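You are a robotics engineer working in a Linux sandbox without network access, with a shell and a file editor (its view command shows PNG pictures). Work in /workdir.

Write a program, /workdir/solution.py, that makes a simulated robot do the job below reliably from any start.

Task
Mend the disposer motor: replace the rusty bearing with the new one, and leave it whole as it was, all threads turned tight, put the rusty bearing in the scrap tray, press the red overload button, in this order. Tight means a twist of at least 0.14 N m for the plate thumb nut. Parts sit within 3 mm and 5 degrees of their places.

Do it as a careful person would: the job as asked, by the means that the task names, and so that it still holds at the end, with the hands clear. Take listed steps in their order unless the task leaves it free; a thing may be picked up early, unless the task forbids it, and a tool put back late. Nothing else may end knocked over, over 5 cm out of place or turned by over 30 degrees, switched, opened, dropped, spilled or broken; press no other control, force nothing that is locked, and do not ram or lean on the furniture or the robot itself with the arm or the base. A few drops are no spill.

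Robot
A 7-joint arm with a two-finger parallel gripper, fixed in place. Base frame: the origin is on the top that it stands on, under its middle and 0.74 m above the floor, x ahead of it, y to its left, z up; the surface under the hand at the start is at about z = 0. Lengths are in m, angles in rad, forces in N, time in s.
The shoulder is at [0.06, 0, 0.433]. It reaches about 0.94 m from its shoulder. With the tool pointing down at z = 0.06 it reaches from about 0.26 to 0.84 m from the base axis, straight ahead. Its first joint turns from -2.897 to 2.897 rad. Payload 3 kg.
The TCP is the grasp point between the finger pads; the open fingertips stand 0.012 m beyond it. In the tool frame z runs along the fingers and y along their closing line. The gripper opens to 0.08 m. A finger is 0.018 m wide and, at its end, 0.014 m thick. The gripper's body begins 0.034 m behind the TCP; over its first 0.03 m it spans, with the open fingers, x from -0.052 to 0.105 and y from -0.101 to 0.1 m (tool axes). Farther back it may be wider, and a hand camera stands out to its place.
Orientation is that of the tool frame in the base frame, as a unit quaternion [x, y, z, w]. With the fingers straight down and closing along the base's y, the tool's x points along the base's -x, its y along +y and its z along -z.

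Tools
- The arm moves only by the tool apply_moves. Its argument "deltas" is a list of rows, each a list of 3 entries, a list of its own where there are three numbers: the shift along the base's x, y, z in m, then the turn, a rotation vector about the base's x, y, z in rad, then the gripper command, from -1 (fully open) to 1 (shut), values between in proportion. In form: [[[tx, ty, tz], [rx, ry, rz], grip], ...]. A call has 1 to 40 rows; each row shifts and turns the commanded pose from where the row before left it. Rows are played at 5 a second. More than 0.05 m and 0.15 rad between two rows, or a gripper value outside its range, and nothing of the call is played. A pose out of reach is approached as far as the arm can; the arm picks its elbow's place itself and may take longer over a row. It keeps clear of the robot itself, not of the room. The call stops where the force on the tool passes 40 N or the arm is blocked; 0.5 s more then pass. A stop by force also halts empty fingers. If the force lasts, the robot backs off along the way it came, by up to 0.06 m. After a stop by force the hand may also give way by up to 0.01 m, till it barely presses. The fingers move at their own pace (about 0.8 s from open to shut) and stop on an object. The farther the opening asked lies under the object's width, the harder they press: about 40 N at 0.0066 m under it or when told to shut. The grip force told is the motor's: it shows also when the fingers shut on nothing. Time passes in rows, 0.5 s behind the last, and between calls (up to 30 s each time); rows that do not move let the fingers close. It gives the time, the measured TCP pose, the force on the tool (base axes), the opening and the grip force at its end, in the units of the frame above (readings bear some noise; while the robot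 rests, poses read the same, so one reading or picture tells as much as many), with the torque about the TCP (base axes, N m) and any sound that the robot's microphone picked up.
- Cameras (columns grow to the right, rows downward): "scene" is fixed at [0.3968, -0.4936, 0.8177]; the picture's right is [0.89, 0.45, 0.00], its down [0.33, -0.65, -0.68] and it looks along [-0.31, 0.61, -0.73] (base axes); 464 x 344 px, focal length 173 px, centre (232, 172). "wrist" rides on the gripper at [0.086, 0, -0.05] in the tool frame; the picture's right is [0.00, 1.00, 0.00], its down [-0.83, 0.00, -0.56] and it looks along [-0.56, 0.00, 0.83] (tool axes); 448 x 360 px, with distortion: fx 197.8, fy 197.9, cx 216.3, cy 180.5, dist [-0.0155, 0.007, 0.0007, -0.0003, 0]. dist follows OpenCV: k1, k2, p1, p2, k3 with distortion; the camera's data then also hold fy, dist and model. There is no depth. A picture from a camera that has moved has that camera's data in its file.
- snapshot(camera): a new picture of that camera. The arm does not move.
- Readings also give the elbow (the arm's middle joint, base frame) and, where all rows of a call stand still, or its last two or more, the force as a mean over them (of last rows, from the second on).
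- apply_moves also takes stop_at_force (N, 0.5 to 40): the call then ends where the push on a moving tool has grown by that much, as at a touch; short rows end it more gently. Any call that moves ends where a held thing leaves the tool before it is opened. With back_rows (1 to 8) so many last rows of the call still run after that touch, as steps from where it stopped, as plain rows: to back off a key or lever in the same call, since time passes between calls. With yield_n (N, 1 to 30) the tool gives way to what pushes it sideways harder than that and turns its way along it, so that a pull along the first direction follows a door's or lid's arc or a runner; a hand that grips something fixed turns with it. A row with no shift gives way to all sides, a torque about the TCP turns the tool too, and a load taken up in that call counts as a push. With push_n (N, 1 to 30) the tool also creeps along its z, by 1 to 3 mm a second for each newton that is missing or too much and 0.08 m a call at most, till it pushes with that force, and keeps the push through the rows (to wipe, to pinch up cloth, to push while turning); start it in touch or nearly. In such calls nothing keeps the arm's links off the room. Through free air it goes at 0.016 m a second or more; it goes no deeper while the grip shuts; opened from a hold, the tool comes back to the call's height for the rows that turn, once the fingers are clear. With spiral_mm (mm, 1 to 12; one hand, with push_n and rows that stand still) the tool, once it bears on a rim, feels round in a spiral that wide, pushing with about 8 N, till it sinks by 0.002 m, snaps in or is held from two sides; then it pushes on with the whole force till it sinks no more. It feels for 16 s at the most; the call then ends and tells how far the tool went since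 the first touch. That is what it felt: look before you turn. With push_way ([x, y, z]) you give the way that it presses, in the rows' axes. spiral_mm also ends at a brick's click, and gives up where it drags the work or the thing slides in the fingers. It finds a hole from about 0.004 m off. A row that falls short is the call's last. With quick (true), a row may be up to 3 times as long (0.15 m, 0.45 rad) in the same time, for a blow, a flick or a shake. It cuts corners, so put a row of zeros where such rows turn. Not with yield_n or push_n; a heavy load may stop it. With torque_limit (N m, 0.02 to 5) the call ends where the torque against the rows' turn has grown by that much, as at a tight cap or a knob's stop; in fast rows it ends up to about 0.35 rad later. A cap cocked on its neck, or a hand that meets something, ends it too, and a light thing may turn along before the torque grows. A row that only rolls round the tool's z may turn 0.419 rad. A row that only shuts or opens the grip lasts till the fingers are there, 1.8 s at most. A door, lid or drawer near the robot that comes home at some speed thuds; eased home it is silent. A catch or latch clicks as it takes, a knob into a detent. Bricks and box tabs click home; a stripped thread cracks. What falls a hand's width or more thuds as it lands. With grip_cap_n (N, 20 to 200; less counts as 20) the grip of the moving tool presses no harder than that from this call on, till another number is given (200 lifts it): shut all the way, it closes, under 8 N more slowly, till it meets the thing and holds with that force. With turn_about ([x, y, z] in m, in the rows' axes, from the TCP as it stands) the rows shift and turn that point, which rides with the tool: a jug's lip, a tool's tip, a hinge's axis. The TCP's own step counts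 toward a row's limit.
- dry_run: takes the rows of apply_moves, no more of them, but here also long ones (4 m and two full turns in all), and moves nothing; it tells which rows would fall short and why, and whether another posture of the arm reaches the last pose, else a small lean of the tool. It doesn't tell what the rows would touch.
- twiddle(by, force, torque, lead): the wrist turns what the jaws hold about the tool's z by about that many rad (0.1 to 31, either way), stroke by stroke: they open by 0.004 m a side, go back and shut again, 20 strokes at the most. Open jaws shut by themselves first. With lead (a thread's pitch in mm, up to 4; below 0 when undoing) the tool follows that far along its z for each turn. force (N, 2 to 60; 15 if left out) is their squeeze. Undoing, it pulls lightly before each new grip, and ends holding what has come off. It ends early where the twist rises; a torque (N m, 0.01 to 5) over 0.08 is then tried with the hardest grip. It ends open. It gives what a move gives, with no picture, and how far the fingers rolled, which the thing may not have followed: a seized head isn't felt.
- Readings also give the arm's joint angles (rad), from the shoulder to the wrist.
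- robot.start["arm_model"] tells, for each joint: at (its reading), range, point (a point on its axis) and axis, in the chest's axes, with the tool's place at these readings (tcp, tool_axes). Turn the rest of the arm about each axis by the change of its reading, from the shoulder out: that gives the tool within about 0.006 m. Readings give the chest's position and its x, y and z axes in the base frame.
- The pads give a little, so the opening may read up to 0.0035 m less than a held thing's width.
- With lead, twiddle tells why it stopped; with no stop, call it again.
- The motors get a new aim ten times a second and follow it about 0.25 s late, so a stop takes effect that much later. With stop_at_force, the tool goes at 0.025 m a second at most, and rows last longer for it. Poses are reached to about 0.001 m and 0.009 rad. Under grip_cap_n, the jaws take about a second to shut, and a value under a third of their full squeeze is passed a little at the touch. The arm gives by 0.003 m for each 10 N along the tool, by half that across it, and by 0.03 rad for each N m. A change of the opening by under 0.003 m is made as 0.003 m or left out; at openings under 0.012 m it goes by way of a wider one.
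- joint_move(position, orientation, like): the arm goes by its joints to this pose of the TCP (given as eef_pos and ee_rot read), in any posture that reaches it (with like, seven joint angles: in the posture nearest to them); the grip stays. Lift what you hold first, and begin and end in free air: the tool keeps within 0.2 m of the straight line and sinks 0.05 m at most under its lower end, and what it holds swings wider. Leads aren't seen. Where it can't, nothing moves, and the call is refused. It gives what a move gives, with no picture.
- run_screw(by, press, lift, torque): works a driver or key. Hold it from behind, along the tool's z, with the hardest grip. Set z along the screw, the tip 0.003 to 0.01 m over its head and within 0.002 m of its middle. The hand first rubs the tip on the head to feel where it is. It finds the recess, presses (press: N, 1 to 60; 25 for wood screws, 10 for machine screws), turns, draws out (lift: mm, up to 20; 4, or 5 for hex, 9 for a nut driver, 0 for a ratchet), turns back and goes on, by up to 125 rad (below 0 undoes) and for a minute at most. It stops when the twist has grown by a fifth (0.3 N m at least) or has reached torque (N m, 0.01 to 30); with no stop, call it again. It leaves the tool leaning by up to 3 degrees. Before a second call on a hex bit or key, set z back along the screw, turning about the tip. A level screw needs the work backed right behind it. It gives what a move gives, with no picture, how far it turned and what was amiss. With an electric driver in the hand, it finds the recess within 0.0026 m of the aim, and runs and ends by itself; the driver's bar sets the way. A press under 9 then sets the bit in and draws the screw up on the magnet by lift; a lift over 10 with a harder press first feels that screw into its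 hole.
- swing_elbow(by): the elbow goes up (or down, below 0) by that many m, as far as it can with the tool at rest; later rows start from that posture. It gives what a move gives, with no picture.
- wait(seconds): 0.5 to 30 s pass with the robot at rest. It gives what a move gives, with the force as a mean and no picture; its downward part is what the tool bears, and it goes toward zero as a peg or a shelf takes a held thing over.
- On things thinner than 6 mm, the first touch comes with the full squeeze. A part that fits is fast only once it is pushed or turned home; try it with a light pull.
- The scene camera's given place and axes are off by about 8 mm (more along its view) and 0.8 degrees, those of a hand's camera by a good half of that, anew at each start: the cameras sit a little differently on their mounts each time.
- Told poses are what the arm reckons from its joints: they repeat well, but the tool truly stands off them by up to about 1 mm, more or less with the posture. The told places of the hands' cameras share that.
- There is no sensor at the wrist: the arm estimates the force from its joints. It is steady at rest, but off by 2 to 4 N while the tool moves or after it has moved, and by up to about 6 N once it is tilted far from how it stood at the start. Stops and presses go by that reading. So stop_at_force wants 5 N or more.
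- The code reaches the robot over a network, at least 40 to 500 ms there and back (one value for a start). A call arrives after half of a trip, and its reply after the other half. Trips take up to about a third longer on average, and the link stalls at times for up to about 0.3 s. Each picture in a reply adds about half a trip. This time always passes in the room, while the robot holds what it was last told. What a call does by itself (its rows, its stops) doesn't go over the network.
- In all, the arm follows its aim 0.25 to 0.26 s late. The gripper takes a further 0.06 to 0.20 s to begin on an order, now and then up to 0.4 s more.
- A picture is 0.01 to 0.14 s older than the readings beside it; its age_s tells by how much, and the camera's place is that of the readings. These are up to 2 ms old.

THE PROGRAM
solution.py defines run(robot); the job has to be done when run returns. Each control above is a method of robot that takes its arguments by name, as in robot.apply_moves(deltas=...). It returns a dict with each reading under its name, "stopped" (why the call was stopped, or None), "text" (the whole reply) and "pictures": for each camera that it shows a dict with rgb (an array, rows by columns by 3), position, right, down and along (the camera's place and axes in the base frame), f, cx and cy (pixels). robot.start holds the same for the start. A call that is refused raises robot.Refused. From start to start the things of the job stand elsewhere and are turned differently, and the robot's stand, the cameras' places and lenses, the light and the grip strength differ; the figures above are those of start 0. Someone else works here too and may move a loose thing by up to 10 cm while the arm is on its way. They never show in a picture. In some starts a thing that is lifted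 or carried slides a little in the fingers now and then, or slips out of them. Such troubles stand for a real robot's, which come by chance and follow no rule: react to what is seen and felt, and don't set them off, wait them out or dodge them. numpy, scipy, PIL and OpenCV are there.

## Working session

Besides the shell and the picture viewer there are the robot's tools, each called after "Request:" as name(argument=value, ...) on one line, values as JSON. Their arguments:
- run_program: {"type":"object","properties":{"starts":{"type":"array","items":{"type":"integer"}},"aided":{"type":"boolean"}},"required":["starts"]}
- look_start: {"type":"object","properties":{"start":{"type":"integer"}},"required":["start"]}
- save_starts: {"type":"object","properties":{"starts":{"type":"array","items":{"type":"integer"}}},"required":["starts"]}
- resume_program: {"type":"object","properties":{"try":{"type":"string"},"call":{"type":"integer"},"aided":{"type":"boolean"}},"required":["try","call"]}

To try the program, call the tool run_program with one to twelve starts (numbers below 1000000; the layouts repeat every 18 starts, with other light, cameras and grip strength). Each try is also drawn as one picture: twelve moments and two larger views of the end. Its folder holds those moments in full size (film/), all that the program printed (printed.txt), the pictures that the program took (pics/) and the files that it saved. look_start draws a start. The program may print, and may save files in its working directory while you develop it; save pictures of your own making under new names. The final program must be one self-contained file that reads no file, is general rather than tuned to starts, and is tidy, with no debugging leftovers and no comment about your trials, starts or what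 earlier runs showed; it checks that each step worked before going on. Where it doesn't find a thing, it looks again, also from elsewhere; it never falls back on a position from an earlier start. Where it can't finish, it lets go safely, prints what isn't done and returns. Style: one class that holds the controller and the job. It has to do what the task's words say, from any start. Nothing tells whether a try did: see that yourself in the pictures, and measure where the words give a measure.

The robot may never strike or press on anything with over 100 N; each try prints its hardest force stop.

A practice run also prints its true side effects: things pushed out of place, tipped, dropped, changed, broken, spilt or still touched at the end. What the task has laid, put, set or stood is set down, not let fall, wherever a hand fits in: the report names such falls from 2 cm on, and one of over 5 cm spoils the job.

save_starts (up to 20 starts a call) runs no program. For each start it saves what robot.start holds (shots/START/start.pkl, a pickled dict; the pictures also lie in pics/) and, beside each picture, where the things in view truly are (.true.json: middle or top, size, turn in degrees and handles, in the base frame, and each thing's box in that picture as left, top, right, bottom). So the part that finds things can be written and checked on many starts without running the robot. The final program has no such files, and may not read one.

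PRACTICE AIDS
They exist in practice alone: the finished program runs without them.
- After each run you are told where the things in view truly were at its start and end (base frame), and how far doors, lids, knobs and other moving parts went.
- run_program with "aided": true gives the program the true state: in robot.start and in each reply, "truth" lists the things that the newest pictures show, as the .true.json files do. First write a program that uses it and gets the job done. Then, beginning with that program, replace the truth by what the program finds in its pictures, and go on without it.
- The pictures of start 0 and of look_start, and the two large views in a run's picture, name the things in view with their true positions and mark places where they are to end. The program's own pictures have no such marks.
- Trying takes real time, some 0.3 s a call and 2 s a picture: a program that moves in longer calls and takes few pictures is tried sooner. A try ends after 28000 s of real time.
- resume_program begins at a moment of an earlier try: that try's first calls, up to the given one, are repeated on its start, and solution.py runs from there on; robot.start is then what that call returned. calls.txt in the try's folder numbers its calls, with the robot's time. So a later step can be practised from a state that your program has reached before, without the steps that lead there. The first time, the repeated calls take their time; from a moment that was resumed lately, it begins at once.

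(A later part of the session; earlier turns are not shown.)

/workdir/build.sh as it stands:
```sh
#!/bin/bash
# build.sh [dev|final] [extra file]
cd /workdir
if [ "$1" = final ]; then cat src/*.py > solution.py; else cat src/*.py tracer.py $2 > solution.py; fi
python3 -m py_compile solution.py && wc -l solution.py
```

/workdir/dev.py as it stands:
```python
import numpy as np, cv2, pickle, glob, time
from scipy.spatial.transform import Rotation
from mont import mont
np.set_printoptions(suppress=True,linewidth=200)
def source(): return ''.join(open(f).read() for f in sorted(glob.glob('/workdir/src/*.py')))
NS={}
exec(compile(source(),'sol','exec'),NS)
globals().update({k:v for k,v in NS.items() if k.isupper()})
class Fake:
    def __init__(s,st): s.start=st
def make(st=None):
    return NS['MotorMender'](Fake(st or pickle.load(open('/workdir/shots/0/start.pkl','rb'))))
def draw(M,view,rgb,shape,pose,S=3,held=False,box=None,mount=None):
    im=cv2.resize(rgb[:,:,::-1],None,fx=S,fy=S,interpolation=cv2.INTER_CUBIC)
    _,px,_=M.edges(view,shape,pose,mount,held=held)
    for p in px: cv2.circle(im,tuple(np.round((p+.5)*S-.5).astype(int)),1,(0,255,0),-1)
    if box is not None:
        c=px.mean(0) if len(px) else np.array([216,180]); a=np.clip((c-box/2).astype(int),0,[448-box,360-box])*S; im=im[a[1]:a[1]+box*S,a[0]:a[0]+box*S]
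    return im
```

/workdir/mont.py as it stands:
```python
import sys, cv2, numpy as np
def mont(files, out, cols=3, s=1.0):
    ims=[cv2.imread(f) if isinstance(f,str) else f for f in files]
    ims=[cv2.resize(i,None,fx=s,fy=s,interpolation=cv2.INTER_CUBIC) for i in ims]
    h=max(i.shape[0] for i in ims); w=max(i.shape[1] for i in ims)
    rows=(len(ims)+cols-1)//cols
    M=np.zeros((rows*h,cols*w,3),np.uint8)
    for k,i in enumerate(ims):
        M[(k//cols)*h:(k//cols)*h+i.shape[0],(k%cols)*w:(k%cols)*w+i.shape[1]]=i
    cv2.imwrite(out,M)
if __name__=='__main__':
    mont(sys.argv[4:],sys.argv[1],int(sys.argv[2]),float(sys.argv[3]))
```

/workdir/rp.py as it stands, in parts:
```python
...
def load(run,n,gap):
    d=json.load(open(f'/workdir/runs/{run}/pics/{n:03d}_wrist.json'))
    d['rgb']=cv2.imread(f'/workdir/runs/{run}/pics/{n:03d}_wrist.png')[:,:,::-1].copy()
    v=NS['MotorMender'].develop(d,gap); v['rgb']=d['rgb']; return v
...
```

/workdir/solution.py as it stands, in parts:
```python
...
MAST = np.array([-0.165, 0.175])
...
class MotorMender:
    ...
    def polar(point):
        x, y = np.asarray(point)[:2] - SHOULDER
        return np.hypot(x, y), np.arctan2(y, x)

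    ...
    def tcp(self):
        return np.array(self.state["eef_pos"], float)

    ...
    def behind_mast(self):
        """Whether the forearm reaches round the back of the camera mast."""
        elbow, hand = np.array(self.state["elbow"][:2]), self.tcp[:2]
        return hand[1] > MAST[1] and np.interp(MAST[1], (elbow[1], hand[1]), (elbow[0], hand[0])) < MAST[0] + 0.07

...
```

View /workdir/runs/054_start1158/film.png

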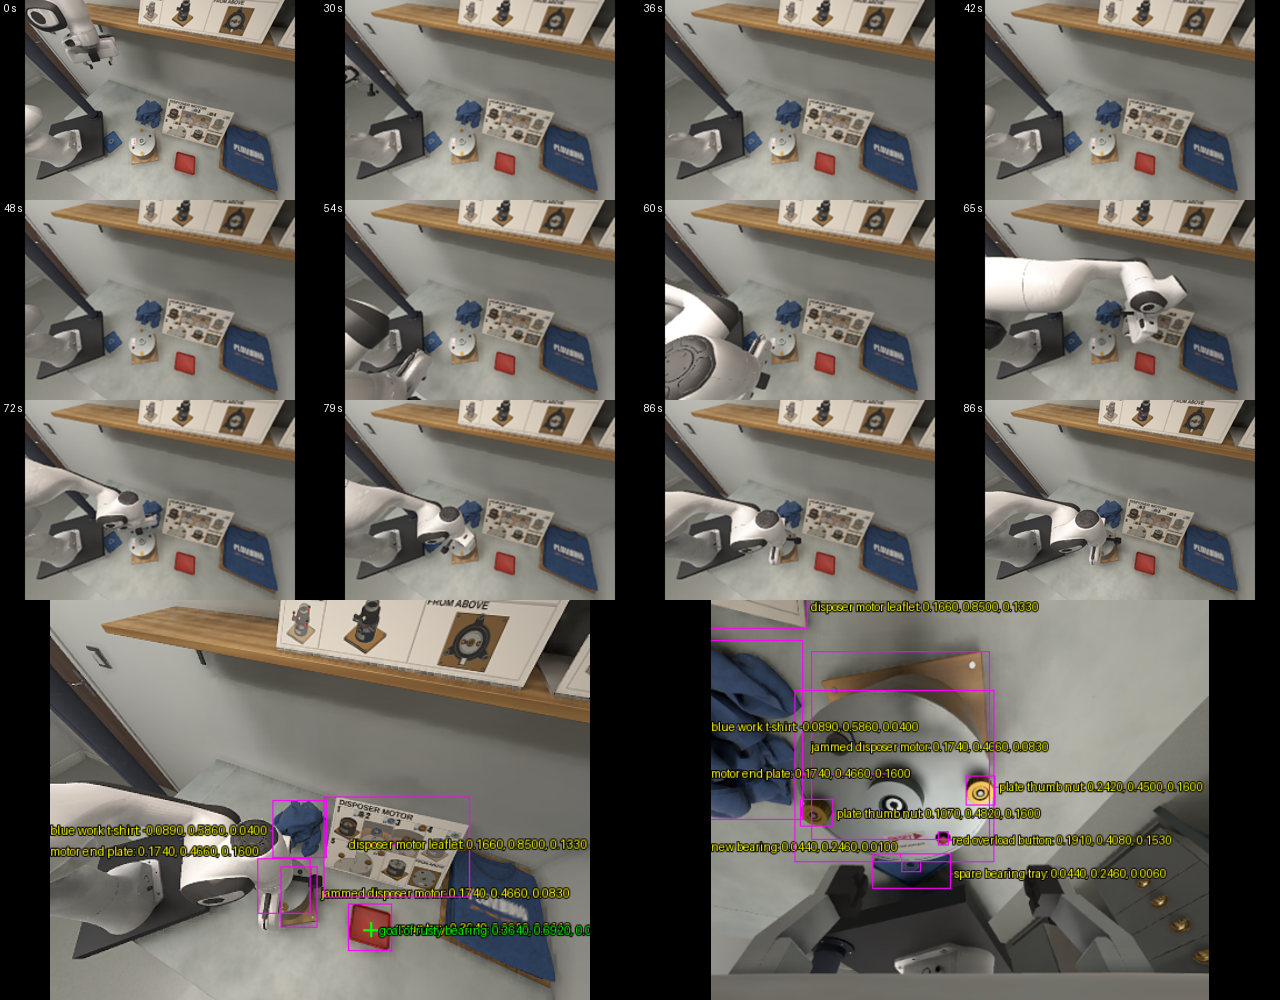

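```bash
cd /workdir; cat src/35_lost.py
```

```text
    # ------------------------------------------------------------------ parts that lie askew

    @staticmethod
    def unit(vectors):
        return vectors / (np.linalg.norm(vectors, axis=-1, keepdims=True) + 1e-9)

    def evidence(self, view, colour, blur):
        """Per pixel: the direction of the edge there as a doubled angle, its strength, and the colour's match."""
        gy, gx = np.gradient(view["lab"], axis=(0, 1))
        energy = (gx * gx + gy * gy).sum(-1) + 2.0 ** 2
        layers = [(gx * gx - gy * gy).sum(-1) / energy, 2 * (gx * gy).sum(-1) / energy, self.tint(view, colour)]
        sight = self.in_sight(view, np.moveaxis(np.indices(energy.shape)[::-1], 0, -1))
        return cv2.GaussianBlur(np.dstack(layers).astype(np.float32) * sight[..., None], (0, 0), blur)

    def ring_scores(self, view, evidence, shape, centres, axes, count):
        """How well a ring with each of these centres and axes explains the view's edges and colours."""
        half = shape["height"] / 2
        rings = np.array([c[2:] for c in shape["circles"] if c[:2] == (0, 0)]) - (half, 0)
        angle = (np.arange(count) + 0.5) * 2 * np.pi / count
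        around = np.column_stack([np.cos(angle), np.sin(angle), 0 * angle])
        points, tangents = [], []
        for z, radius in rings:
            covered = any(abs(r - radius) < 0.001 and above > z + 0.004 for above, r in rings)
            shown = around[: count // 2 if covered else count]
            points += [radius * shown + (0, 0, z)]
            tangents += [np.cross((0, 0, radius), shown) * 2 * np.pi / count]
            if covered:
                points += [np.array([(side * radius, 0, z + k * half / 2) for side in (-1, 1) for k in (1, 3)])]
                tangents += [np.tile((0, 0, half), (4, 1))]
        points, tangents = np.vstack(points), np.vstack(tangents)
        sight = self.unit(self.camera(view)[0] - centres)
        up = axes * np.sign((axes * sight).sum(1, keepdims=True))
        across = self.unit(np.cross(sight, up))
        frames = np.stack([across, np.cross(up, across), up], 1)
        pixels = self.project(view, centres[:, None] + points @ frames)
        along = self.project(view, centres[:, None] + (points + tangents) @ frames) - pixels
        found = self.sample(evidence, pixels)
        u, v = along[..., 0], along[..., 1]
        length = np.hypot(u, v) + 1e-6
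        way = np.stack([v * v - u * u, -2 * u * v], -1) / length[..., None] ** 2
        match = (way * found[..., :2]).sum(-1)
        if shape.get("keyed"):
            edge = 1.15 * match.mean(1)
        else:
            lengthwise = (way * self.unit((way * length[..., None]).sum(1, keepdims=True))).sum(-1)
            sides, ends = ((match * weight).sum(1) / weight.sum(1)
                           for weight in (length * (1 + lengthwise), length * (1 - lengthwise)))
            edge = np.sqrt(np.maximum(sides, 0) * np.maximum(ends, 0))
        *_, z, radius, colour = shape["spots"][-1]
        spot = radius * around + (0, 0, z - half)
        wall = rings[0, 1] * around[1: count // 2 - 1]
        face, wall = (self.sample(evidence, self.project(view, centres[:, None] + p @ frames))[..., 2].mean(1)
                      for p in (spot, wall))
        facing = (up * sight).sum(1)
        wall = {"blue": 0.5, "steel": face}.get(colour, wall)
        return edge * (0.3 + 0.7 * (facing * face + (1 - facing) * wall))

    def relief(self, points, margin):
        """The height of the known things under the points; a margin widens what stands up."""
        local = (points[..., :2] - self.motor[:2]) @ self.turn(self.motor)[:2, :2]
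        heights = BOARD_TOP * (np.abs(local) < np.add(HOUSING["boxes"][0][1:4:2], margin)).all(-1)
        for colour, tray in self.trays.items():
            local = (points[..., :2] - tray["middle"]) @ self.unit(tray["sides"]).T
            outside = (np.abs(local) - np.linalg.norm(tray["sides"], axis=1) / 2).max(-1)
            heights = np.maximum(heights, TRAY_RIMS[colour] * (np.abs(outside + 0.001) < 0.0025 + margin))
        rings = [(*self.placed(self.motor, (x, y, 0))[:2], *rest) for x, y, *rest in RELIEF]
        rings += [(*place[:2], -1, c[3], place[2] + c[2]) for name, place in self.known_parts()
                  for c in PARTS[name]["circles"] if c[:2] == (0, 0)]
        for x, y, inner, outer, top in rings:
            radius = np.hypot(points[..., 0] - x, points[..., 1] - y)
            heights = np.maximum(heights, top * ((radius > inner - margin) & (radius < outer + margin)))
        return heights

    def known_parts(self):
        return ([(name, self.seat(seat)) for seat, name in self.fitted.items()]
                + [(item["name"], item["pose"][:3]) for item in self.lying if not item["lost"]])

    def resting(self, shape, places, axes, margin):
        """How high the centre of a part with this axis lies when it is lowered onto each place."""
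        radius, half = shape["circles"][0][3], shape["height"] / 2
        around = self.heading(np.arange(12) * np.pi / 6).T
        top = shape["circles"][0][2] - half
        points = np.vstack([np.column_stack([r * around, np.full(12, z)])
                            for r, z in ((radius, -half), (0.65 * radius, -half), (radius, top))])
        up = axes * np.where(axes[:, 2:] < 0, -1, 1)
        across = self.unit(np.cross(up, (1e-4, 0, 1)))
        offsets = points @ np.stack([across, np.cross(up, across), up], 1)
        under = self.relief(places[:, None, :2] + offsets[..., :2], margin)
        if shape.get("keyed"):
            under[under > 0.1] = np.maximum(under[under > 0.1], SEATS["plate"][2])
        return (under - offsets[..., 2]).max(1)

    def propped(self):
        """Centres and axes of the plate as it stands on its edge and leans on the motor."""
        azimuth, tilt, floor = (grid.ravel() for grid in np.meshgrid(
            np.arange(0, 2 * np.pi, 0.035), np.arange(0.6, 1.56, 0.04), (0, BOARD_TOP)))
        out = np.minimum((SEATS["plate"][2] - floor) / np.tan(tilt), 2 * MOTOR_RADIUS * np.cos(tilt))
        out += MOTOR_RADIUS * (1 - np.cos(tilt))
        axes = np.column_stack([(np.sin(tilt) * self.heading(azimuth)).T, np.cos(tilt)])
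        middles = np.column_stack([self.motor[:2] + (out * self.heading(azimuth)).T,
                                   floor + MOTOR_RADIUS * np.sin(tilt)])
        return middles + PARTS["plate"]["height"] / 2 * axes, axes

    def guesses(self, views, layers, shape, place, radius):
        """Centres and axes with which a part may have come to rest round the place."""
        ticks = np.arange(-radius, radius, 0.004)
        places = np.stack(np.meshgrid(ticks, ticks), -1).reshape(-1, 2)
        places = place + places[np.linalg.norm(places, axis=1) < radius]
        upright = np.tile((0.0, 0.0, 1.0), (len(places), 1))
        centres = np.column_stack([places, self.resting(shape, places, upright, -0.0025)])
        promise = 0
        for view, layer in zip(views, layers):
            if shape.get("keyed"):
                promise += self.ring_scores(view, cv2.GaussianBlur(layer, (0, 0), 2), shape, centres, upright, 24)
            else:
                promise += self.sample(cv2.GaussianBlur(layer[..., 2], (0, 0), 6), self.project(view, centres))
        tilts = (0, 0.13, 0.3, 0.7) if shape.get("keyed") else (0, 0.5, 1.0, 1.5)
        axes = [np.r_[np.sin(tilt) * self.heading(2 * np.pi * k / count), np.cos(tilt)]
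                for tilt, count in zip(tilts, (1, 7, 12, 13)) for k in range(count)]
        places = places[np.argsort(-promise)[:700]]
        places, axes = np.repeat(places, len(axes), 0), np.tile(axes, (len(places), 1))
        low, high = (self.resting(shape, places, axes, margin) for margin in (-0.0025, 0.0015))
        levels = [(low + k * 0.007, low > -1) for k in range(3)] + [(high, high > low + 0.018)]
        poses = [(np.column_stack([places, z])[kept], axes[kept]) for z, kept in levels]
        return [np.vstack(values) for values in zip(*poses, *[self.propped()] * shape.get("keyed", 0))]

    def locate(self, views, item, place, radius):
        """The score, centre and axis of the pose round the place that fits the part best in all views."""
        shape = PARTS[item["name"]]
        doubts = [(spot, 0.0) for name, spot in self.known_parts()
                  if "plate" not in (name, item["name"]) and name != self.fitted.get("bearing")]
        doubts += [(spot, MISS_TRUST) for spot, _ in item["misses"]]

        def scores(layers, centres, axes, count):
            blocks = [slice(k, k + 4000) for k in range(0, len(centres), 4000)]
            seen = np.array([self.in_sight(view, self.project(view, centres)) & ~self.behind_motor(view, centres)
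                             for view in views])
            score = [np.concatenate([self.ring_scores(view, layer, shape, centres[b], axes[b], count) for b in blocks])
                     for view, layer in zip(views, layers)]
            score = (seen * score).sum(0) / np.maximum(seen.sum(0), 2.1)
            for spot, trust in doubts:
                score[np.linalg.norm((centres - spot)[:, :2], axis=1) < 0.012] *= trust
            return score

        def likely(centres, axes):
            low, high = (self.resting(shape, centres, axes, margin) for margin in (-0.0025, 0.0015))
            sunk, afloat = low - centres[:, 2], centres[:, 2] - high
            return 1 - 60 * np.maximum(sunk - 0.002, 0) - 25 * np.maximum(afloat - 0.002, 0)

        coarse, fine = ([self.evidence(view, shape["spots"][-1][4], blur) for view in views] for blur in (1.3, 0.6))
        centres, axes = self.guesses(views, coarse, shape, place, radius)
        count = 24 if shape.get("keyed") else 12
        best = np.argsort(-scores(coarse, centres, axes, count))[:150]
        centres, axes = centres[best], axes[best]
        chance, tilting = np.random.default_rng(0), 0.0024 / shape["circles"][0][3]
        for spread, kept in ((1.0, 100), (0.7, 60), (0.5, 40), (0.35, 20), (0.25, 10), (0.15, 1)):
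            noise = spread * chance.normal(size=(2, len(centres), 40, 3)) * (np.arange(40) > 0)[:, None]
            tried = centres[:, None] + 0.0015 * noise[0], self.unit(axes[:, None] + tilting * noise[1])
            flat = [values.reshape(-1, 3) for values in tried]
            score = (scores(coarse if spread > 0.6 else fine, *flat, 2 * count) * likely(*flat)).reshape(-1, 40)
            best = np.argsort(-score.max(1))[:kept]
            centres, axes = (values[best, score[best].argmax(1)] for values in tried)
        return score.max(), centres[0], axes[0] * np.sign(axes[0, 2])
```

```bash
cd /workdir; cat src/40_hold.py
```

```text
    # ------------------------------------------------------------------ taking up and setting down

    def note_lying(self, name, pose, lost=False):
        """Remembers a part that lies loose, and with it the places and yaws at which the hand has missed it."""
        self.lying.append({"name": name, "pose": pose, "lost": lost, "misses": []})
        return self.lying[-1]

    @staticmethod
    def missed_yaws(item):
        return [yaw for spot, yaw in item["misses"] if np.linalg.norm((spot - item["pose"][:3])[:2]) < 0.012]

    def try_for(self, item, taking, *arguments):
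        """Tries to take a lying part; after a miss the part counts as lost."""
        try:
            taking(item, *arguments)
        except RuntimeError:
            item["misses"].append((item["pose"][:3] + (0, 0, PARTS[item["name"]]["height"] / 2), self.aim[3]))
            item["lost"] = True
            raise

    def note_hold(self, name, pose):
        """Remembers how the part at this pose sits in the hand."""
        tool = self.tool.as_matrix()
        self.held, self.hold = name, (tool.T @ (pose[:3] - self.tcp), tool.T @ self.turn(pose))
        self.askew = None

    def held_pose(self):
        tool = self.tool.as_matrix()
        axes = tool @ self.hold[1]
        tilt = np.cross((0, 0, 1), axes[:, 2])
        tilt *= np.arccos(np.clip(axes[2, 2], -1, 1)) / (np.linalg.norm(tilt) + 1e-9)
        level = Rotation.from_rotvec(-tilt).as_matrix() @ axes
        return np.r_[self.tcp + tool @ self.hold[0], np.arctan2(level[1, 0], level[0, 0]), tilt[:2]]

    def check_hold(self, view):
        """Measures how the part sits in the fingers now; tells whether it could be made out."""
        shape, pose = UPTURNED_NUT if self.upturned else PARTS[self.held], self.held_pose()
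        yaw = 0.03 * shape.get("keyed", False)
        fitted, _, share = self.fit([view], shape, pose, [0.001, 0.001, 0.0002, yaw, 0.005, 0.005], held=True)
        if share < 0.5:
            pose = self.snap(view, shape, pose, (0.008, 0, 0.008), 0.001, held=True)
            slid, _, better = self.fit([view], shape, pose, [0.002, 0.001, 0.002, 3 * yaw, 0.03, 0.2], held=True)
            if better > share + 0.08:
                fitted, share = slid, better
        if share > 0.35:
            self.note_hold(self.held, fitted)
        return share > 0.35

    def carrying(self, place, yaw):
        """The stance that holds the part level at the place."""
        offset, axes = self.hold
        lean = np.arctan2(axes[0, 2], -axes[2, 2])
        lean *= abs(lean) > 0.04
        return np.r_[place - self.attitude(yaw, lean).apply(offset), yaw, lean]

    def grasping(self, name, pose, yaw, lean=0.0):
        """The stance that takes a part by its sides with the fingertips just over its underside."""
        turn = self.attitude(yaw, lean)
        lowest = turn.apply([-np.sign(lean) * FINGER_HALF_WIDTH, 0, FINGERTIP])
        on_axis = turn.apply([-np.clip(lean / 0.75, -1, 1) * FINGER_HALF_WIDTH, 0, FINGERTIP])
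        return np.r_[pose[:2] - on_axis[:2], pose[2] + PARTS[name]["grasp"] - FINGERTIP - lowest[2], yaw, lean]

    def roomiest(self, name, stances, item=None):
        """A few unlike ones of the stances, with room for the hand and for the fingers round the part."""
        ring = np.array([self.heading(angle) for angle in np.linspace(0, 2 * np.pi, 80)])
        board = self.outline(HOUSING)[0]
        things = [self.placed(self.motor, board)[:, :2]] + [tray["rim"] for tray in self.trays.values()]
        things += [other["pose"][:2] + PARTS[other["name"]]["circles"][0][3] * ring
                   for other in self.lying if other is not item]
        things = np.vstack(things)
        fingers = (FINGER_HALF_WIDTH, (PARTS[name]["width"] + SPARE_GAP) / 2 + FINGER_THICKNESS)
        rated = []
        for stance in stances:
            offsets = (things - stance[:2]) @ np.column_stack([self.heading(stance[3] + k) for k in (0, np.pi / 2)])
            finger_room = np.linalg.norm(np.maximum(np.abs(offsets) - fingers, 0), axis=1).min()
            room = self.clearance(stance)
            if room > MARGIN and finger_room > 0:
                turning = abs(stance[3] - self.polar(stance)[1] - np.mean(WRIST_TURN))
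                rated.append((min(room, 0.03) + 2 * min(finger_room, 0.008) - 0.002 * turning, stance))
        chosen = []
        for _, stance in sorted(rated, key=lambda pair: -pair[0]):
            if all(abs(stance[3] - other[3]) > 0.35 for other in chosen):
                chosen.append(stance)
        return chosen[:4]

    def grasps(self, item):
        """Stances to take a lying part, the upright ones first."""
        name, pose = item["name"], item["pose"]
        yaws = self.wrist_yaws(pose)
        if name == "plate":
            turns = [t for t in np.arange(4) * np.pi / 2 if self.wrist_yaws(self.motor, [self.motor[3] + t])]
            yaws = self.wrist_yaws(pose, pose[3] + np.array(turns))
        for lean in LEANS:
            stances = [self.grasping(name, pose, yaw, lean) for yaw in yaws]
            stances = [stance for stance in stances if not self.stand_hides(stance, pose[:3])]
            for cramped in (False, True):
                yield from self.roomiest(name, [s for s in stances if self.cramped([s, s]) == cramped], item)

    def stand_hides(self, stance, point):
        """Whether the robot's stand is in the camera's line to the point, from a little over the stance."""
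        eye = stance[:3] + self.attitude(*stance[3:]).apply(CAMERA) + (0, 0, 0.025)
        line = np.linspace(point, eye, 30)
        return ((line > STAND[0] - 0.005) & (line < STAND[1] + (0.005, 0.005, 0))).all(1).any()

    def pick(self, name):
        """Takes up a lying part, right side up."""
        for _ in range(3):
            self.try_for(next(item for item in self.lying if item["name"] == name), self.take_up)
            self.straighten()
            if not self.upturned:
                return
            self.set_down(self.rolling_places())
            self.try_for(self.lying[-1], self.turn_over)
        raise RuntimeError(f"the {name} does not come to lie right side up")

    def take_up(self, item):
        """Takes up a part that lies flat."""
        name = item["name"]
        for _ in range(3):
            self.jaws(PARTS[name]["width"] + SPARE_GAP)
            stance = self.go_down(self.grasps(item), 0.1 if name == "plate" else 0.065)
            view = self.look()
            seen = self.sightings(view, PARTS[name], item["pose"], 0.025, item["pose"][2])
            if not seen:
                break
            moved = seen[0][1] - item["pose"]
            item["pose"] = seen[0][1]
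            item["pose"][2] = TRAY_FLOOR * (item["pose"][2] > TRAY_FLOOR / 2)
            turned = ((moved[3] + np.pi) % (2 * np.pi) - np.pi) * (name == "plate")
            if np.linalg.norm(moved[:2]) < 0.008 and abs(turned) < 0.15:
                self.close_on(item, view, stance[3] + turned, stance[4])
            self.rise()
            if self.held:
                return
        raise RuntimeError(f"the {name} is not seen where it lay")

    def close_on(self, item, view, yaw, lean):
        """Goes down round a part that the view shows, checks how it lies, and grips it."""
        name, shape = item["name"], PARTS[item["name"]]
        keyed = shape.get("keyed", False)
        pose = self.fit([view], shape, item["pose"], [0.003, 0.003, 0.001, 0.03 * keyed, 0, 0])[0]
        stance = self.grasping(name, pose, yaw, lean)
        self.go(stance + (0, 0, 0.025, 0, 0))
        views = [view, self.look()]
        slack = [0.002, 0.002, 0.002, 0.03 * keyed, 0, 0]
        pose, _, share = self.fit(views, shape, pose, slack)
        if shape is NUT:
            other, _, better = self.fit(views, UPTURNED_NUT, pose, slack)
            if better > share + 0.1:
                pose, share, self.upturned = other, better, True
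        if share < 0.5:
            raise RuntimeError(f"the {name} does not lie flat")
        item["pose"] = pose
        stance = self.grasping(name, pose, yaw, lean)
        self.go(stance + (0, 0, 0.02, 0, 0))
        if self.touch(stance[2], 8) and self.tcp[2] > stance[2] + 0.003:
            raise RuntimeError(f"the fingers did not get down round the {name}")
        self.settle()
        self.jaws(0)
        if not self.gripping(name):
            raise RuntimeError(f"the {name} was not gripped")
        self.lying = [other for other in self.lying if other is not item]
        self.note_hold(name, pose)
        self.check_hold(self.look())

    def set_down(self, places):
        """Sets the held part down at the first of the places that the arm can get to."""
        name = self.held
        stance = self.go_down((stance for place in places for stance in self.roomiest(
            name, [self.carrying(place, yaw) for yaw in self.wrist_yaws(place)])), 0.04)
        place = stance[:3] + self.attitude(*stance[3:]).apply(self.hold[0])
        self.check_hold(self.look())
        stance = self.carrying(place, stance[3])
        self.go(stance + (0, 0, 0.02, 0, 0))
        if not self.touch(stance[2] - 0.008) or self.held_pose()[2] > place[2] + 0.006:
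            self.bench["room"] = np.minimum(self.bench["room"],
                                            np.linalg.norm(self.bench["points"] - place[:2], axis=1))
            raise RuntimeError(f"the place for the {name} was not free")
        pose = self.held_pose()
        self.jaws(PARTS[name]["width"] + SPARE_GAP)
        self.note_lying(name, np.r_[pose[:2], place[2], pose[3], 0, 0])
        self.rise()

    def lay_aside(self):
        self.set_down(np.r_[spot, 0.0] for spot in self.free_spots(self.held))
```

```bash
cd /workdir; cat src/45_rescue.py
```

```text
    # ------------------------------------------------------------------ getting a lost part back

    def look_for(self, item, place, height):
        """The score, centre and axis of the likeliest pose of a part in three views from over the place."""
        angle = self.polar(self.motor)[1]
        if self.head_room(place) < 0.12 and np.linalg.norm(place - self.motor[:2]) > MOTOR_RADIUS:
            height = HIGH
        views = [self.look_down(place + 0.05 * self.heading(angle + k * np.pi / 1.5), height) for k in (1, 0, 2)]
        for colour in TRAY_RIMS:
            self.find_tray(views, colour, place, 0.15)
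        votes, pose = self.agreed_sighting(views, item["name"], place, 0.25)
        votes *= MISS_TRUST ** len(self.missed_yaws(dict(item, pose=pose))) * (self.relief(pose, 0.006) == 0)
        flat = (0.3 * votes, np.r_[pose[:2], PARTS[item["name"]]["height"] / 2], np.array([0.0, 0.0, 1.0]))
        if flat[0] >= SURE:
            return flat
        return max(flat, self.locate(views, item, place, 0.17), key=lambda result: result[0])

    def search(self, item):
        """Looks for a part on the motor and all round it, nearest to where it was first; returns centre and axis."""
        last, middle = item["pose"][:2], self.motor[:2]
        bearing = np.arctan2(*(last - middle)[::-1])
        places = [middle] + [middle + 0.19 * self.heading(bearing + k * np.pi / 3) for k in range(6)]
        places += [last] * int(np.linalg.norm(last - middle) > 0.24)
        self.jaws(0.08)
        found = []
        for place in sorted(places, key=lambda place: np.linalg.norm(place - last)):
            found.append(self.look_for(item, place, TRANSIT if place is middle else 0.25))
            if found[-1][0] >= SURE:
                break
        else:
            likeliest = sorted(found, key=lambda result: -result[0])[:2]
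            found += [self.look_for(item, centre[:2], TRANSIT) for _, centre, _ in likeliest]
        score, centre, axis = max(found, key=lambda result: result[0])
        if score < 0.6 * SURE:
            raise RuntimeError(f"the {item['name']} was not found")
        item["pose"] = np.r_[centre[:2], centre[2] - PARTS[item["name"]]["height"] / 2, 0, 0, 0]
        return centre, axis

    def fingertip_heights(self, places, frame, span, gap, over_motor):
        """How low the fingertips get at each place, as they close from the gap to the span."""
        across = np.linspace(span / 2, gap / 2 + FINGER_THICKNESS, 7)
        swept = np.stack(np.meshgrid(np.linspace(-1, 1, 7) * FINGER_HALF_WIDTH, np.r_[across, -across]), -1)
        points = places[:, None] + swept.reshape(-1, 2) @ frame
        past_wall = over_motor & (np.linalg.norm(points - self.motor[:2], axis=-1) > MOTOR_RADIUS)
        return np.maximum(self.relief(points, 0.0005), past_wall * SEATS["plate"][2]).max(1) + 0.0005

    def rescue_grips(self, item, centre, axis):
        """Ways to get the fingers round a part that lies askew: their merit, fingertip place, yaw and gap."""
        radius, half = PARTS[item["name"]]["width"] / 2, PARTS[item["name"]]["height"] / 2
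        palm = np.stack(np.meshgrid(np.linspace(-0.022, 0.022, 12), np.linspace(-0.1, 0.1, 51)), -1).reshape(-1, 2)
        shifts = np.linspace(-1, 1, 19) * (FINGER_HALF_WIDTH + 0.25 * radius)
        outward = np.arctan2(*(centre - self.motor[:3])[1::-1])
        over_motor = centre[2] > 0.1
        for yaw in self.wrist_yaws(centre, outward + np.arange(64) * np.pi / 32):
            frame = np.array([self.heading(yaw), self.heading(yaw + np.pi / 2)])
            facing = abs(frame[1] @ axis[:2])
            span = 2 * (radius * np.sqrt(1 - facing ** 2) + half * facing)
            highest = centre[2] + (0.6 * radius if facing > 0.9 else half * axis[2] * (facing < 0.4))
            doubt = (0.012 * facing * np.sqrt(1 - facing ** 2) + 0.001 * facing
                     + 0.004 * sum(abs(np.sin(yaw - other)) < 0.4 for other in self.missed_yaws(item)))
            places = centre[:2] + shifts[:, None] * frame[0]
            lowest = np.full(len(places), centre[2] - 0.006)
            if over_motor:
                lowest = np.maximum(lowest, self.relief(places[:, None] + palm @ frame, 0).max(1) - PALM_HEIGHT)
            for spare in (0.004, 0.006, 0.009, SPARE_GAP):
                tips = np.maximum(lowest, self.fingertip_heights(places, frame, span, span + spare, over_motor))
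                merits = (np.minimum(highest - tips, 0.006) + 2 * np.minimum(highest - tips, 0)
                          + 0.2 * spare - 35 * shifts ** 2 - doubt)
                best = merits.argmax()
                tip = max(lowest[best], tips[best] - 0.005 * over_motor)
                yield merits[best], np.r_[places[best], tip], yaw, span + spare

    def plate_ways(self, centre, axis):
        """Ways to the boss of the plate as it leans on something, the roomiest first."""
        plate = PARTS["plate"]
        tilt, azimuth = np.arccos(axis[2]), np.arctan2(axis[1], axis[0])
        grip = centre + (plate["grasp"] - plate["height"] / 2 + 0.001) * axis
        stances = [np.r_[grip, self.easy_yaw(centre, [azimuth + turn]), lean]
                   for turn, lean in ((0, tilt), (np.pi, -tilt))]
        return [(stance + np.r_[0.055 * axis, 0, 0], stance, plate["width"] + SPARE_GAP)
                for stance in sorted(stances, key=lambda stance: -self.clearance(stance, 0))
                if self.clearance(stance, 0) > -0.003]

    def rescue_ways(self, item, centre, axis):
        """The best unlike ways to a part that lies askew: where to start, where to grip, and the gap."""
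        if item["name"] == "plate" and axis[2] < np.cos(0.3):
            return self.plate_ways(centre, axis)
        over_motor = centre[2] > 0.1
        grips = list(self.rescue_grips(item, centre, axis))
        leans = (0.0,) if over_motor else LEANS + STEEP_LEANS
        lift = (0, 0, PARTS[item["name"]]["grasp"] - FINGERTIP)
        ways = []
        for (merit, tip, yaw, gap), lean in sorted(((grip, lean) for grip in grips for lean in leans),
                                                   key=lambda pair: 0.003 * abs(pair[1]) - pair[0][0]):
            if merit < -0.03 or len(ways) > 40:
                break
            if all(abs(yaw - way[1][3]) > 0.25 or lean != way[1][4] for way in ways):
                stance = self.grasping(item["name"], tip - lift, yaw, lean)
                start = stance - np.r_[self.attitude(yaw, lean).apply([0, 0, RUN_UP]), 0, 0]
                start[2] = max(start[2], (TRANSIT - 0.01) * over_motor)
                wrist = self.wrist(start)
                if lean and self.polar(wrist)[0] > NEAREST and self.head_room(wrist) < min(self.head_room(tip), 0.04):
                    continue
                if over_motor or self.clearance(stance, 0) > 0.003 and self.clearance(start) > MARGIN:
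                    ways.append((start, stance, gap))
        return ways

    def rescue(self, item, centre, axis):
        """Takes up a part that lies askew or in a tight place."""
        ways = self.rescue_ways(item, centre, axis)
        self.jaws(PARTS[item["name"]]["width"] + SPARE_GAP)
        reached = self.go_down([way[0] for way in ways], 0, RUN_UP, stop_at_force=15)
        start, stance, gap = next(way for way in ways if way[0] is reached)
        self.jaws(gap)
        if axis[2] > np.cos(0.2):
            for _, pose in self.sightings(self.look(), PARTS[item["name"]], centre, 0.008, item["pose"][2])[:1]:
                start, stance = (goal + np.r_[(pose[:3] - centre)[:2], 0, 0, 0] for goal in (start, stance))
                self.go(start)
        self.settle()
        self.glide(stance, step=0.003, stop_at_force=8)
        self.jaws(0)
        width = self.state["finger_gap"]
        if width < 0.007 or not self.glide(start, step=0.004, stop_at_force=15):
            self.jaws(min(gap, width + 0.02))
            self.go(start)
            raise RuntimeError(f"the {item['name']} could not be lifted")
        self.lying = [other for other in self.lying if other is not item]
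        self.held, self.askew = item["name"], self.tool.inv().apply(axis)
        self.rise()

    def lay_flat(self):
        """Lets a rescued part down onto the bench, leaning so that it comes to lie on its face."""
        name = self.held
        lean = max(np.linspace(-0.4, 0.7, 12),
                   key=lambda lean: abs(self.attitude(0, lean).apply(self.askew)[2]) - 0.01 * abs(lean))
        height = 0.03 + PARTS[name]["circles"][0][3] * np.hypot(*self.attitude(0, lean).apply(self.askew)[:2])
        self.glide(np.r_[self.aim[:4], lean])
        self.go_down((stance for spot in self.free_spots(name) for stance in self.roomiest(
            name, [np.r_[spot, height, yaw, lean] for yaw in self.wrist_yaws(spot)])), 0.01)
        self.touch(0.0)
        self.jaws(self.state["finger_gap"] + SPARE_GAP)
        self.note_lying(name, np.r_[self.tcp, 0, 0, 0], lost=True)
        self.rise()

    def rolled(self, stance, place):
        """The stance that holds a nut, gripped at the place, a little over it with the hand leant the other way."""
        centre = place + (0, 0, NUT["height"] / 2)
        offset = self.attitude(*stance[3:]).inv().apply(centre - stance[:3])
        turn = self.attitude(stance[3], ROLLING_LEANS[1])
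        return np.r_[centre + (0, 0, 0.004) - turn.apply(offset), stance[3], ROLLING_LEANS[1]]

    def rolling_grasps(self, name, place, item=None):
        """Stances to take a nut at the place, from which the arm has room to lean right over to its other side."""
        def free(stance):
            turn = self.attitude(*stance[3:])
            points, back = turn.apply(self.hand) + stance[:3], stance[:3] - turn.apply([0, 0, WRIST_BACK])
            return (self.clearance(stance) > MARGIN and (points[:, 2] > self.relief(points, 0.01) + 0.004).all()
                    and np.linalg.norm(back[:2] - self.motor[:2]) > ROLLING_ROOM
                    and (stance[4] < 0 or self.head_room(back) > 0.12))

        azimuth = self.polar(place)[1]
        for turn in np.copysign((0.9, 0.7, 1.1, 0.5), self.polar(self.motor)[1] - azimuth):
            stance = self.grasping(name, place, azimuth + turn, ROLLING_LEANS[0])
            path = [stance, self.rolled(stance, place)]
            if (all(map(free, path)) and self.roomiest(name, [stance], item)
                    and self.reachable(self.route(stance) + path[1:])):
                yield stance

    def rolling_places(self):
        """Free places on the bench where the held nut can be rolled over, far from the motor and from walls."""
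        points = self.bench["points"]
        reach, away = (np.linalg.norm(points - centre, axis=1) for centre in (SHOULDER, self.motor[:2]))
        room = np.minimum(self.bench["room"], self.bench["inside"] - 0.005)
        for item in self.lying:
            radius = PARTS[item["name"]]["circles"][0][3]
            room = np.minimum(room, np.linalg.norm(points - item["pose"][:2], axis=1) - radius)
        merit = (np.minimum(away, 0.33) + np.minimum(self.bench["elbow room"], 0.3)
                 + 2 * np.minimum(room, 0.06) - 0.2 * np.abs(reach - 0.62))
        usable = (room > 0.03) & (reach > 0.4) & (reach < 0.675) & (away > ROLLING_ROOM) & (away < 0.42)
        tried = []
        for spot in points[usable][np.argsort(-merit[usable])]:
            if len(tried) < 8 and all(np.linalg.norm(spot - other) > 0.03 for other in tried):
                tried.append(spot)
                if next(self.rolling_grasps(self.held, np.r_[spot, 0.0]), None) is not None:
                    yield np.r_[spot, 0.0]

    def turn_over(self, item):
        """Rolls a nut that lies upside down onto its side, and with a second grip on to its other face."""
        name, place, lift = item["name"], item["pose"][:3], np.array([0, 0, 0.01, 0, 0])
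        stance = self.go_down(self.rolling_grasps(name, place, item), 0.02)
        for raised in (0, (NUT["width"] - NUT["height"]) / 2):
            self.touch(stance[2] + raised, 8)
            self.jaws(0)
            if not self.gripping(name):
                raise RuntimeError(f"the {name} could not be turned over")
            self.go(self.aim + lift, self.rolled(stance, place) + lift, step=0.005)
            self.touch(0.0)
            self.jaws(NUT["width"] + 0.008)
            self.go(self.aim + 0.4 * lift, stance + lift)
        self.rise()

    def lies_free(self, item):
        """Whether a part lies on the bench, clear of the motor and the other parts, and was not missed there."""
        place, radius = item["pose"][:3], PARTS[item["name"]]["circles"][0][3]
        crowded = any(np.linalg.norm((other - place)[:2]) < radius + PARTS[name]["circles"][0][3] + 0.004
                      for name, other in self.known_parts())
        return (place[2] < 0.009 and np.linalg.norm((self.motor[:3] - place)[:2]) > 0.15 + 0.4 * radius
                and not crowded and not self.missed_yaws(item))

    def recover(self):
        """Brings the hand up, and sees to it that a lost part lies flat on the bench at a known place."""
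        if self.gap == 0 and not self.held:
            self.jaws(self.state["finger_gap"] + SPARE_GAP)
        self.rise()
        for _ in range(5):
            self.straighten()
            if self.held and self.askew is not None:
                self.lay_flat()
            item = next((item for item in self.lying[::-1] if item["lost"]), None)
            if not item:
                return
            if self.held:
                self.lay_aside()
            centre, axis = self.search(item)
            if axis[2] > np.cos(0.35) and self.lies_free(item):
                item["pose"][2], item["lost"] = 0.0, False
                continue
            if 0.1 < centre[2] < SEATS["bearing"][2] and axis[2] > np.cos(0.6):
                self.take_off("bearing")
            self.try_for(item, self.rescue, centre, axis)
        raise RuntimeError("a part does not come to lie flat")
```

```bash
cd /workdir; python3 - <<'E'
from dev import *
import os
r=[]
for f in glob.glob('shots/*/start.pkl'):
    s=pickle.load(open(f,'rb')); M=make(s)
    e,h=np.array(s['elbow'][:2]),M.tcp[:2]
    x=np.interp(MAST[1],(e[1],h[1]),(e[0],h[0])) if h[1]>MAST[1] else 9
    r.append((round(float(x),3),f.split('/')[1],M.behind_mast(),np.round(s['joint angles'],1).tolist(),round(M.polar(h)[0],2)))
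r.sort()
print(len(r)); 
for x in r[:10]: print(x)
print(min(x[4] for x in r),max(x[4] for x in r))
E
./build.sh final; awk 'length>120' solution.py | wc -l; python3 -m pyflakes solution.py 2>&1 | head; python3 - <<'E'
import re,ast
s=open('/workdir/solution.py').read(); t=ast.parse(s)
names=[n.name for n in ast.walk(t) if isinstance(n,ast.FunctionDef)]+[x.id for n in t.body if isinstance(n,ast.Assign) for tt in n.targets for x in ast.walk(tt) if isinstance(x,ast.Name)]
print([n for n in names if len(re.findall(r'\b'+n+r'\b',s))<2])
E
grep -n "#" solution.py | grep -v "# ---"
```

```text
58
(-0.134, '1158', np.True_, [0.8, -0.8, 0.9, 2.2, 0.6, 1.5, 1.5], np.float64(0.43))
(-0.042, '2009', np.False_, [1.0, -0.3, 0.8, 2.1, 0.2, 1.2, 1.7], np.float64(0.5))
(-0.041, '1102', np.False_, [1.1, -0.3, 0.8, 2.1, 0.2, 1.2, 1.8], np.float64(0.5))
(-0.04, '1104', np.False_, [1.1, -0.3, 0.8, 2.1, 0.2, 1.2, 1.8], np.float64(0.5))
(-0.034, '2000', np.False_, [1.2, -0.3, 0.7, 2.2, 0.2, 1.2, 1.7], np.float64(0.48))
(-0.031, '1138', np.False_, [1.0, -0.2, 0.8, 2.2, 0.2, 1.1, 1.7], np.float64(0.5))
(-0.029, '4', np.False_, [1.4, -0.4, 0.5, 2.4, 0.2, 1.1, 1.7], np.float64(0.44))
(-0.029, '6', np.False_, [1.3, -0.2, 0.6, 2.1, 0.1, 1.3, 1.8], np.float64(0.5))
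(-0.012, '1014', np.False_, [2.2, -0.4, -0.2, 2.4, -0.1, 1.1, 2.1], np.float64(0.43))
(-0.011, '2021', np.False_, [1.0, -0.4, 0.6, 2.3, 0.2, 1.2, 1.6], np.float64(0.46))
0.32 0.52
1828 solution.py
0
python3.13: No module named pyflakes
['__init__']
8:# Hue, its spread (degrees), and the least and the most saturation.
21:# Shapes, in metres from the middle of their underside. Circles are (x, y, z, radius), boxes are
22:# level rectangles (x0, x1, y0, y1, z), solids are upright cylinders (x, y, low, high, radius) that
23:# hide what lies behind them, and spots are coloured rings (x, y, z, radius, colour).
72:# The open motor's top as rings (x, y, inner radius, outer radius, height).
89:# The robot: its shoulder axis, its stand's plate and camera mast, and boxes round the hand in the tool frame.
120:        self.motor = np.array([np.inf, np.inf, 0, 0, 0, 0])  # Nowhere near, until it is found.
137:    # A stance is [x, y, z, yaw, lean]: at yaw 0 the camera is on the base's side of the fingers,
138:    # and a lean above 0 raises the camera's side.
```

```bash
cd /workdir; wc -l src/*.py; rm -rf src_v55; cp -r src src_v55; cp solution.py solution_v55.py
```

```text
  135 src/00_head.py
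  341 src/10_motion.py
  201 src/20_vision.py
  334 src/30_find.py
  164 src/35_lost.py
  186 src/40_hold.py
  232 src/45_rescue.py
  235 src/50_job.py
 1828 total
```

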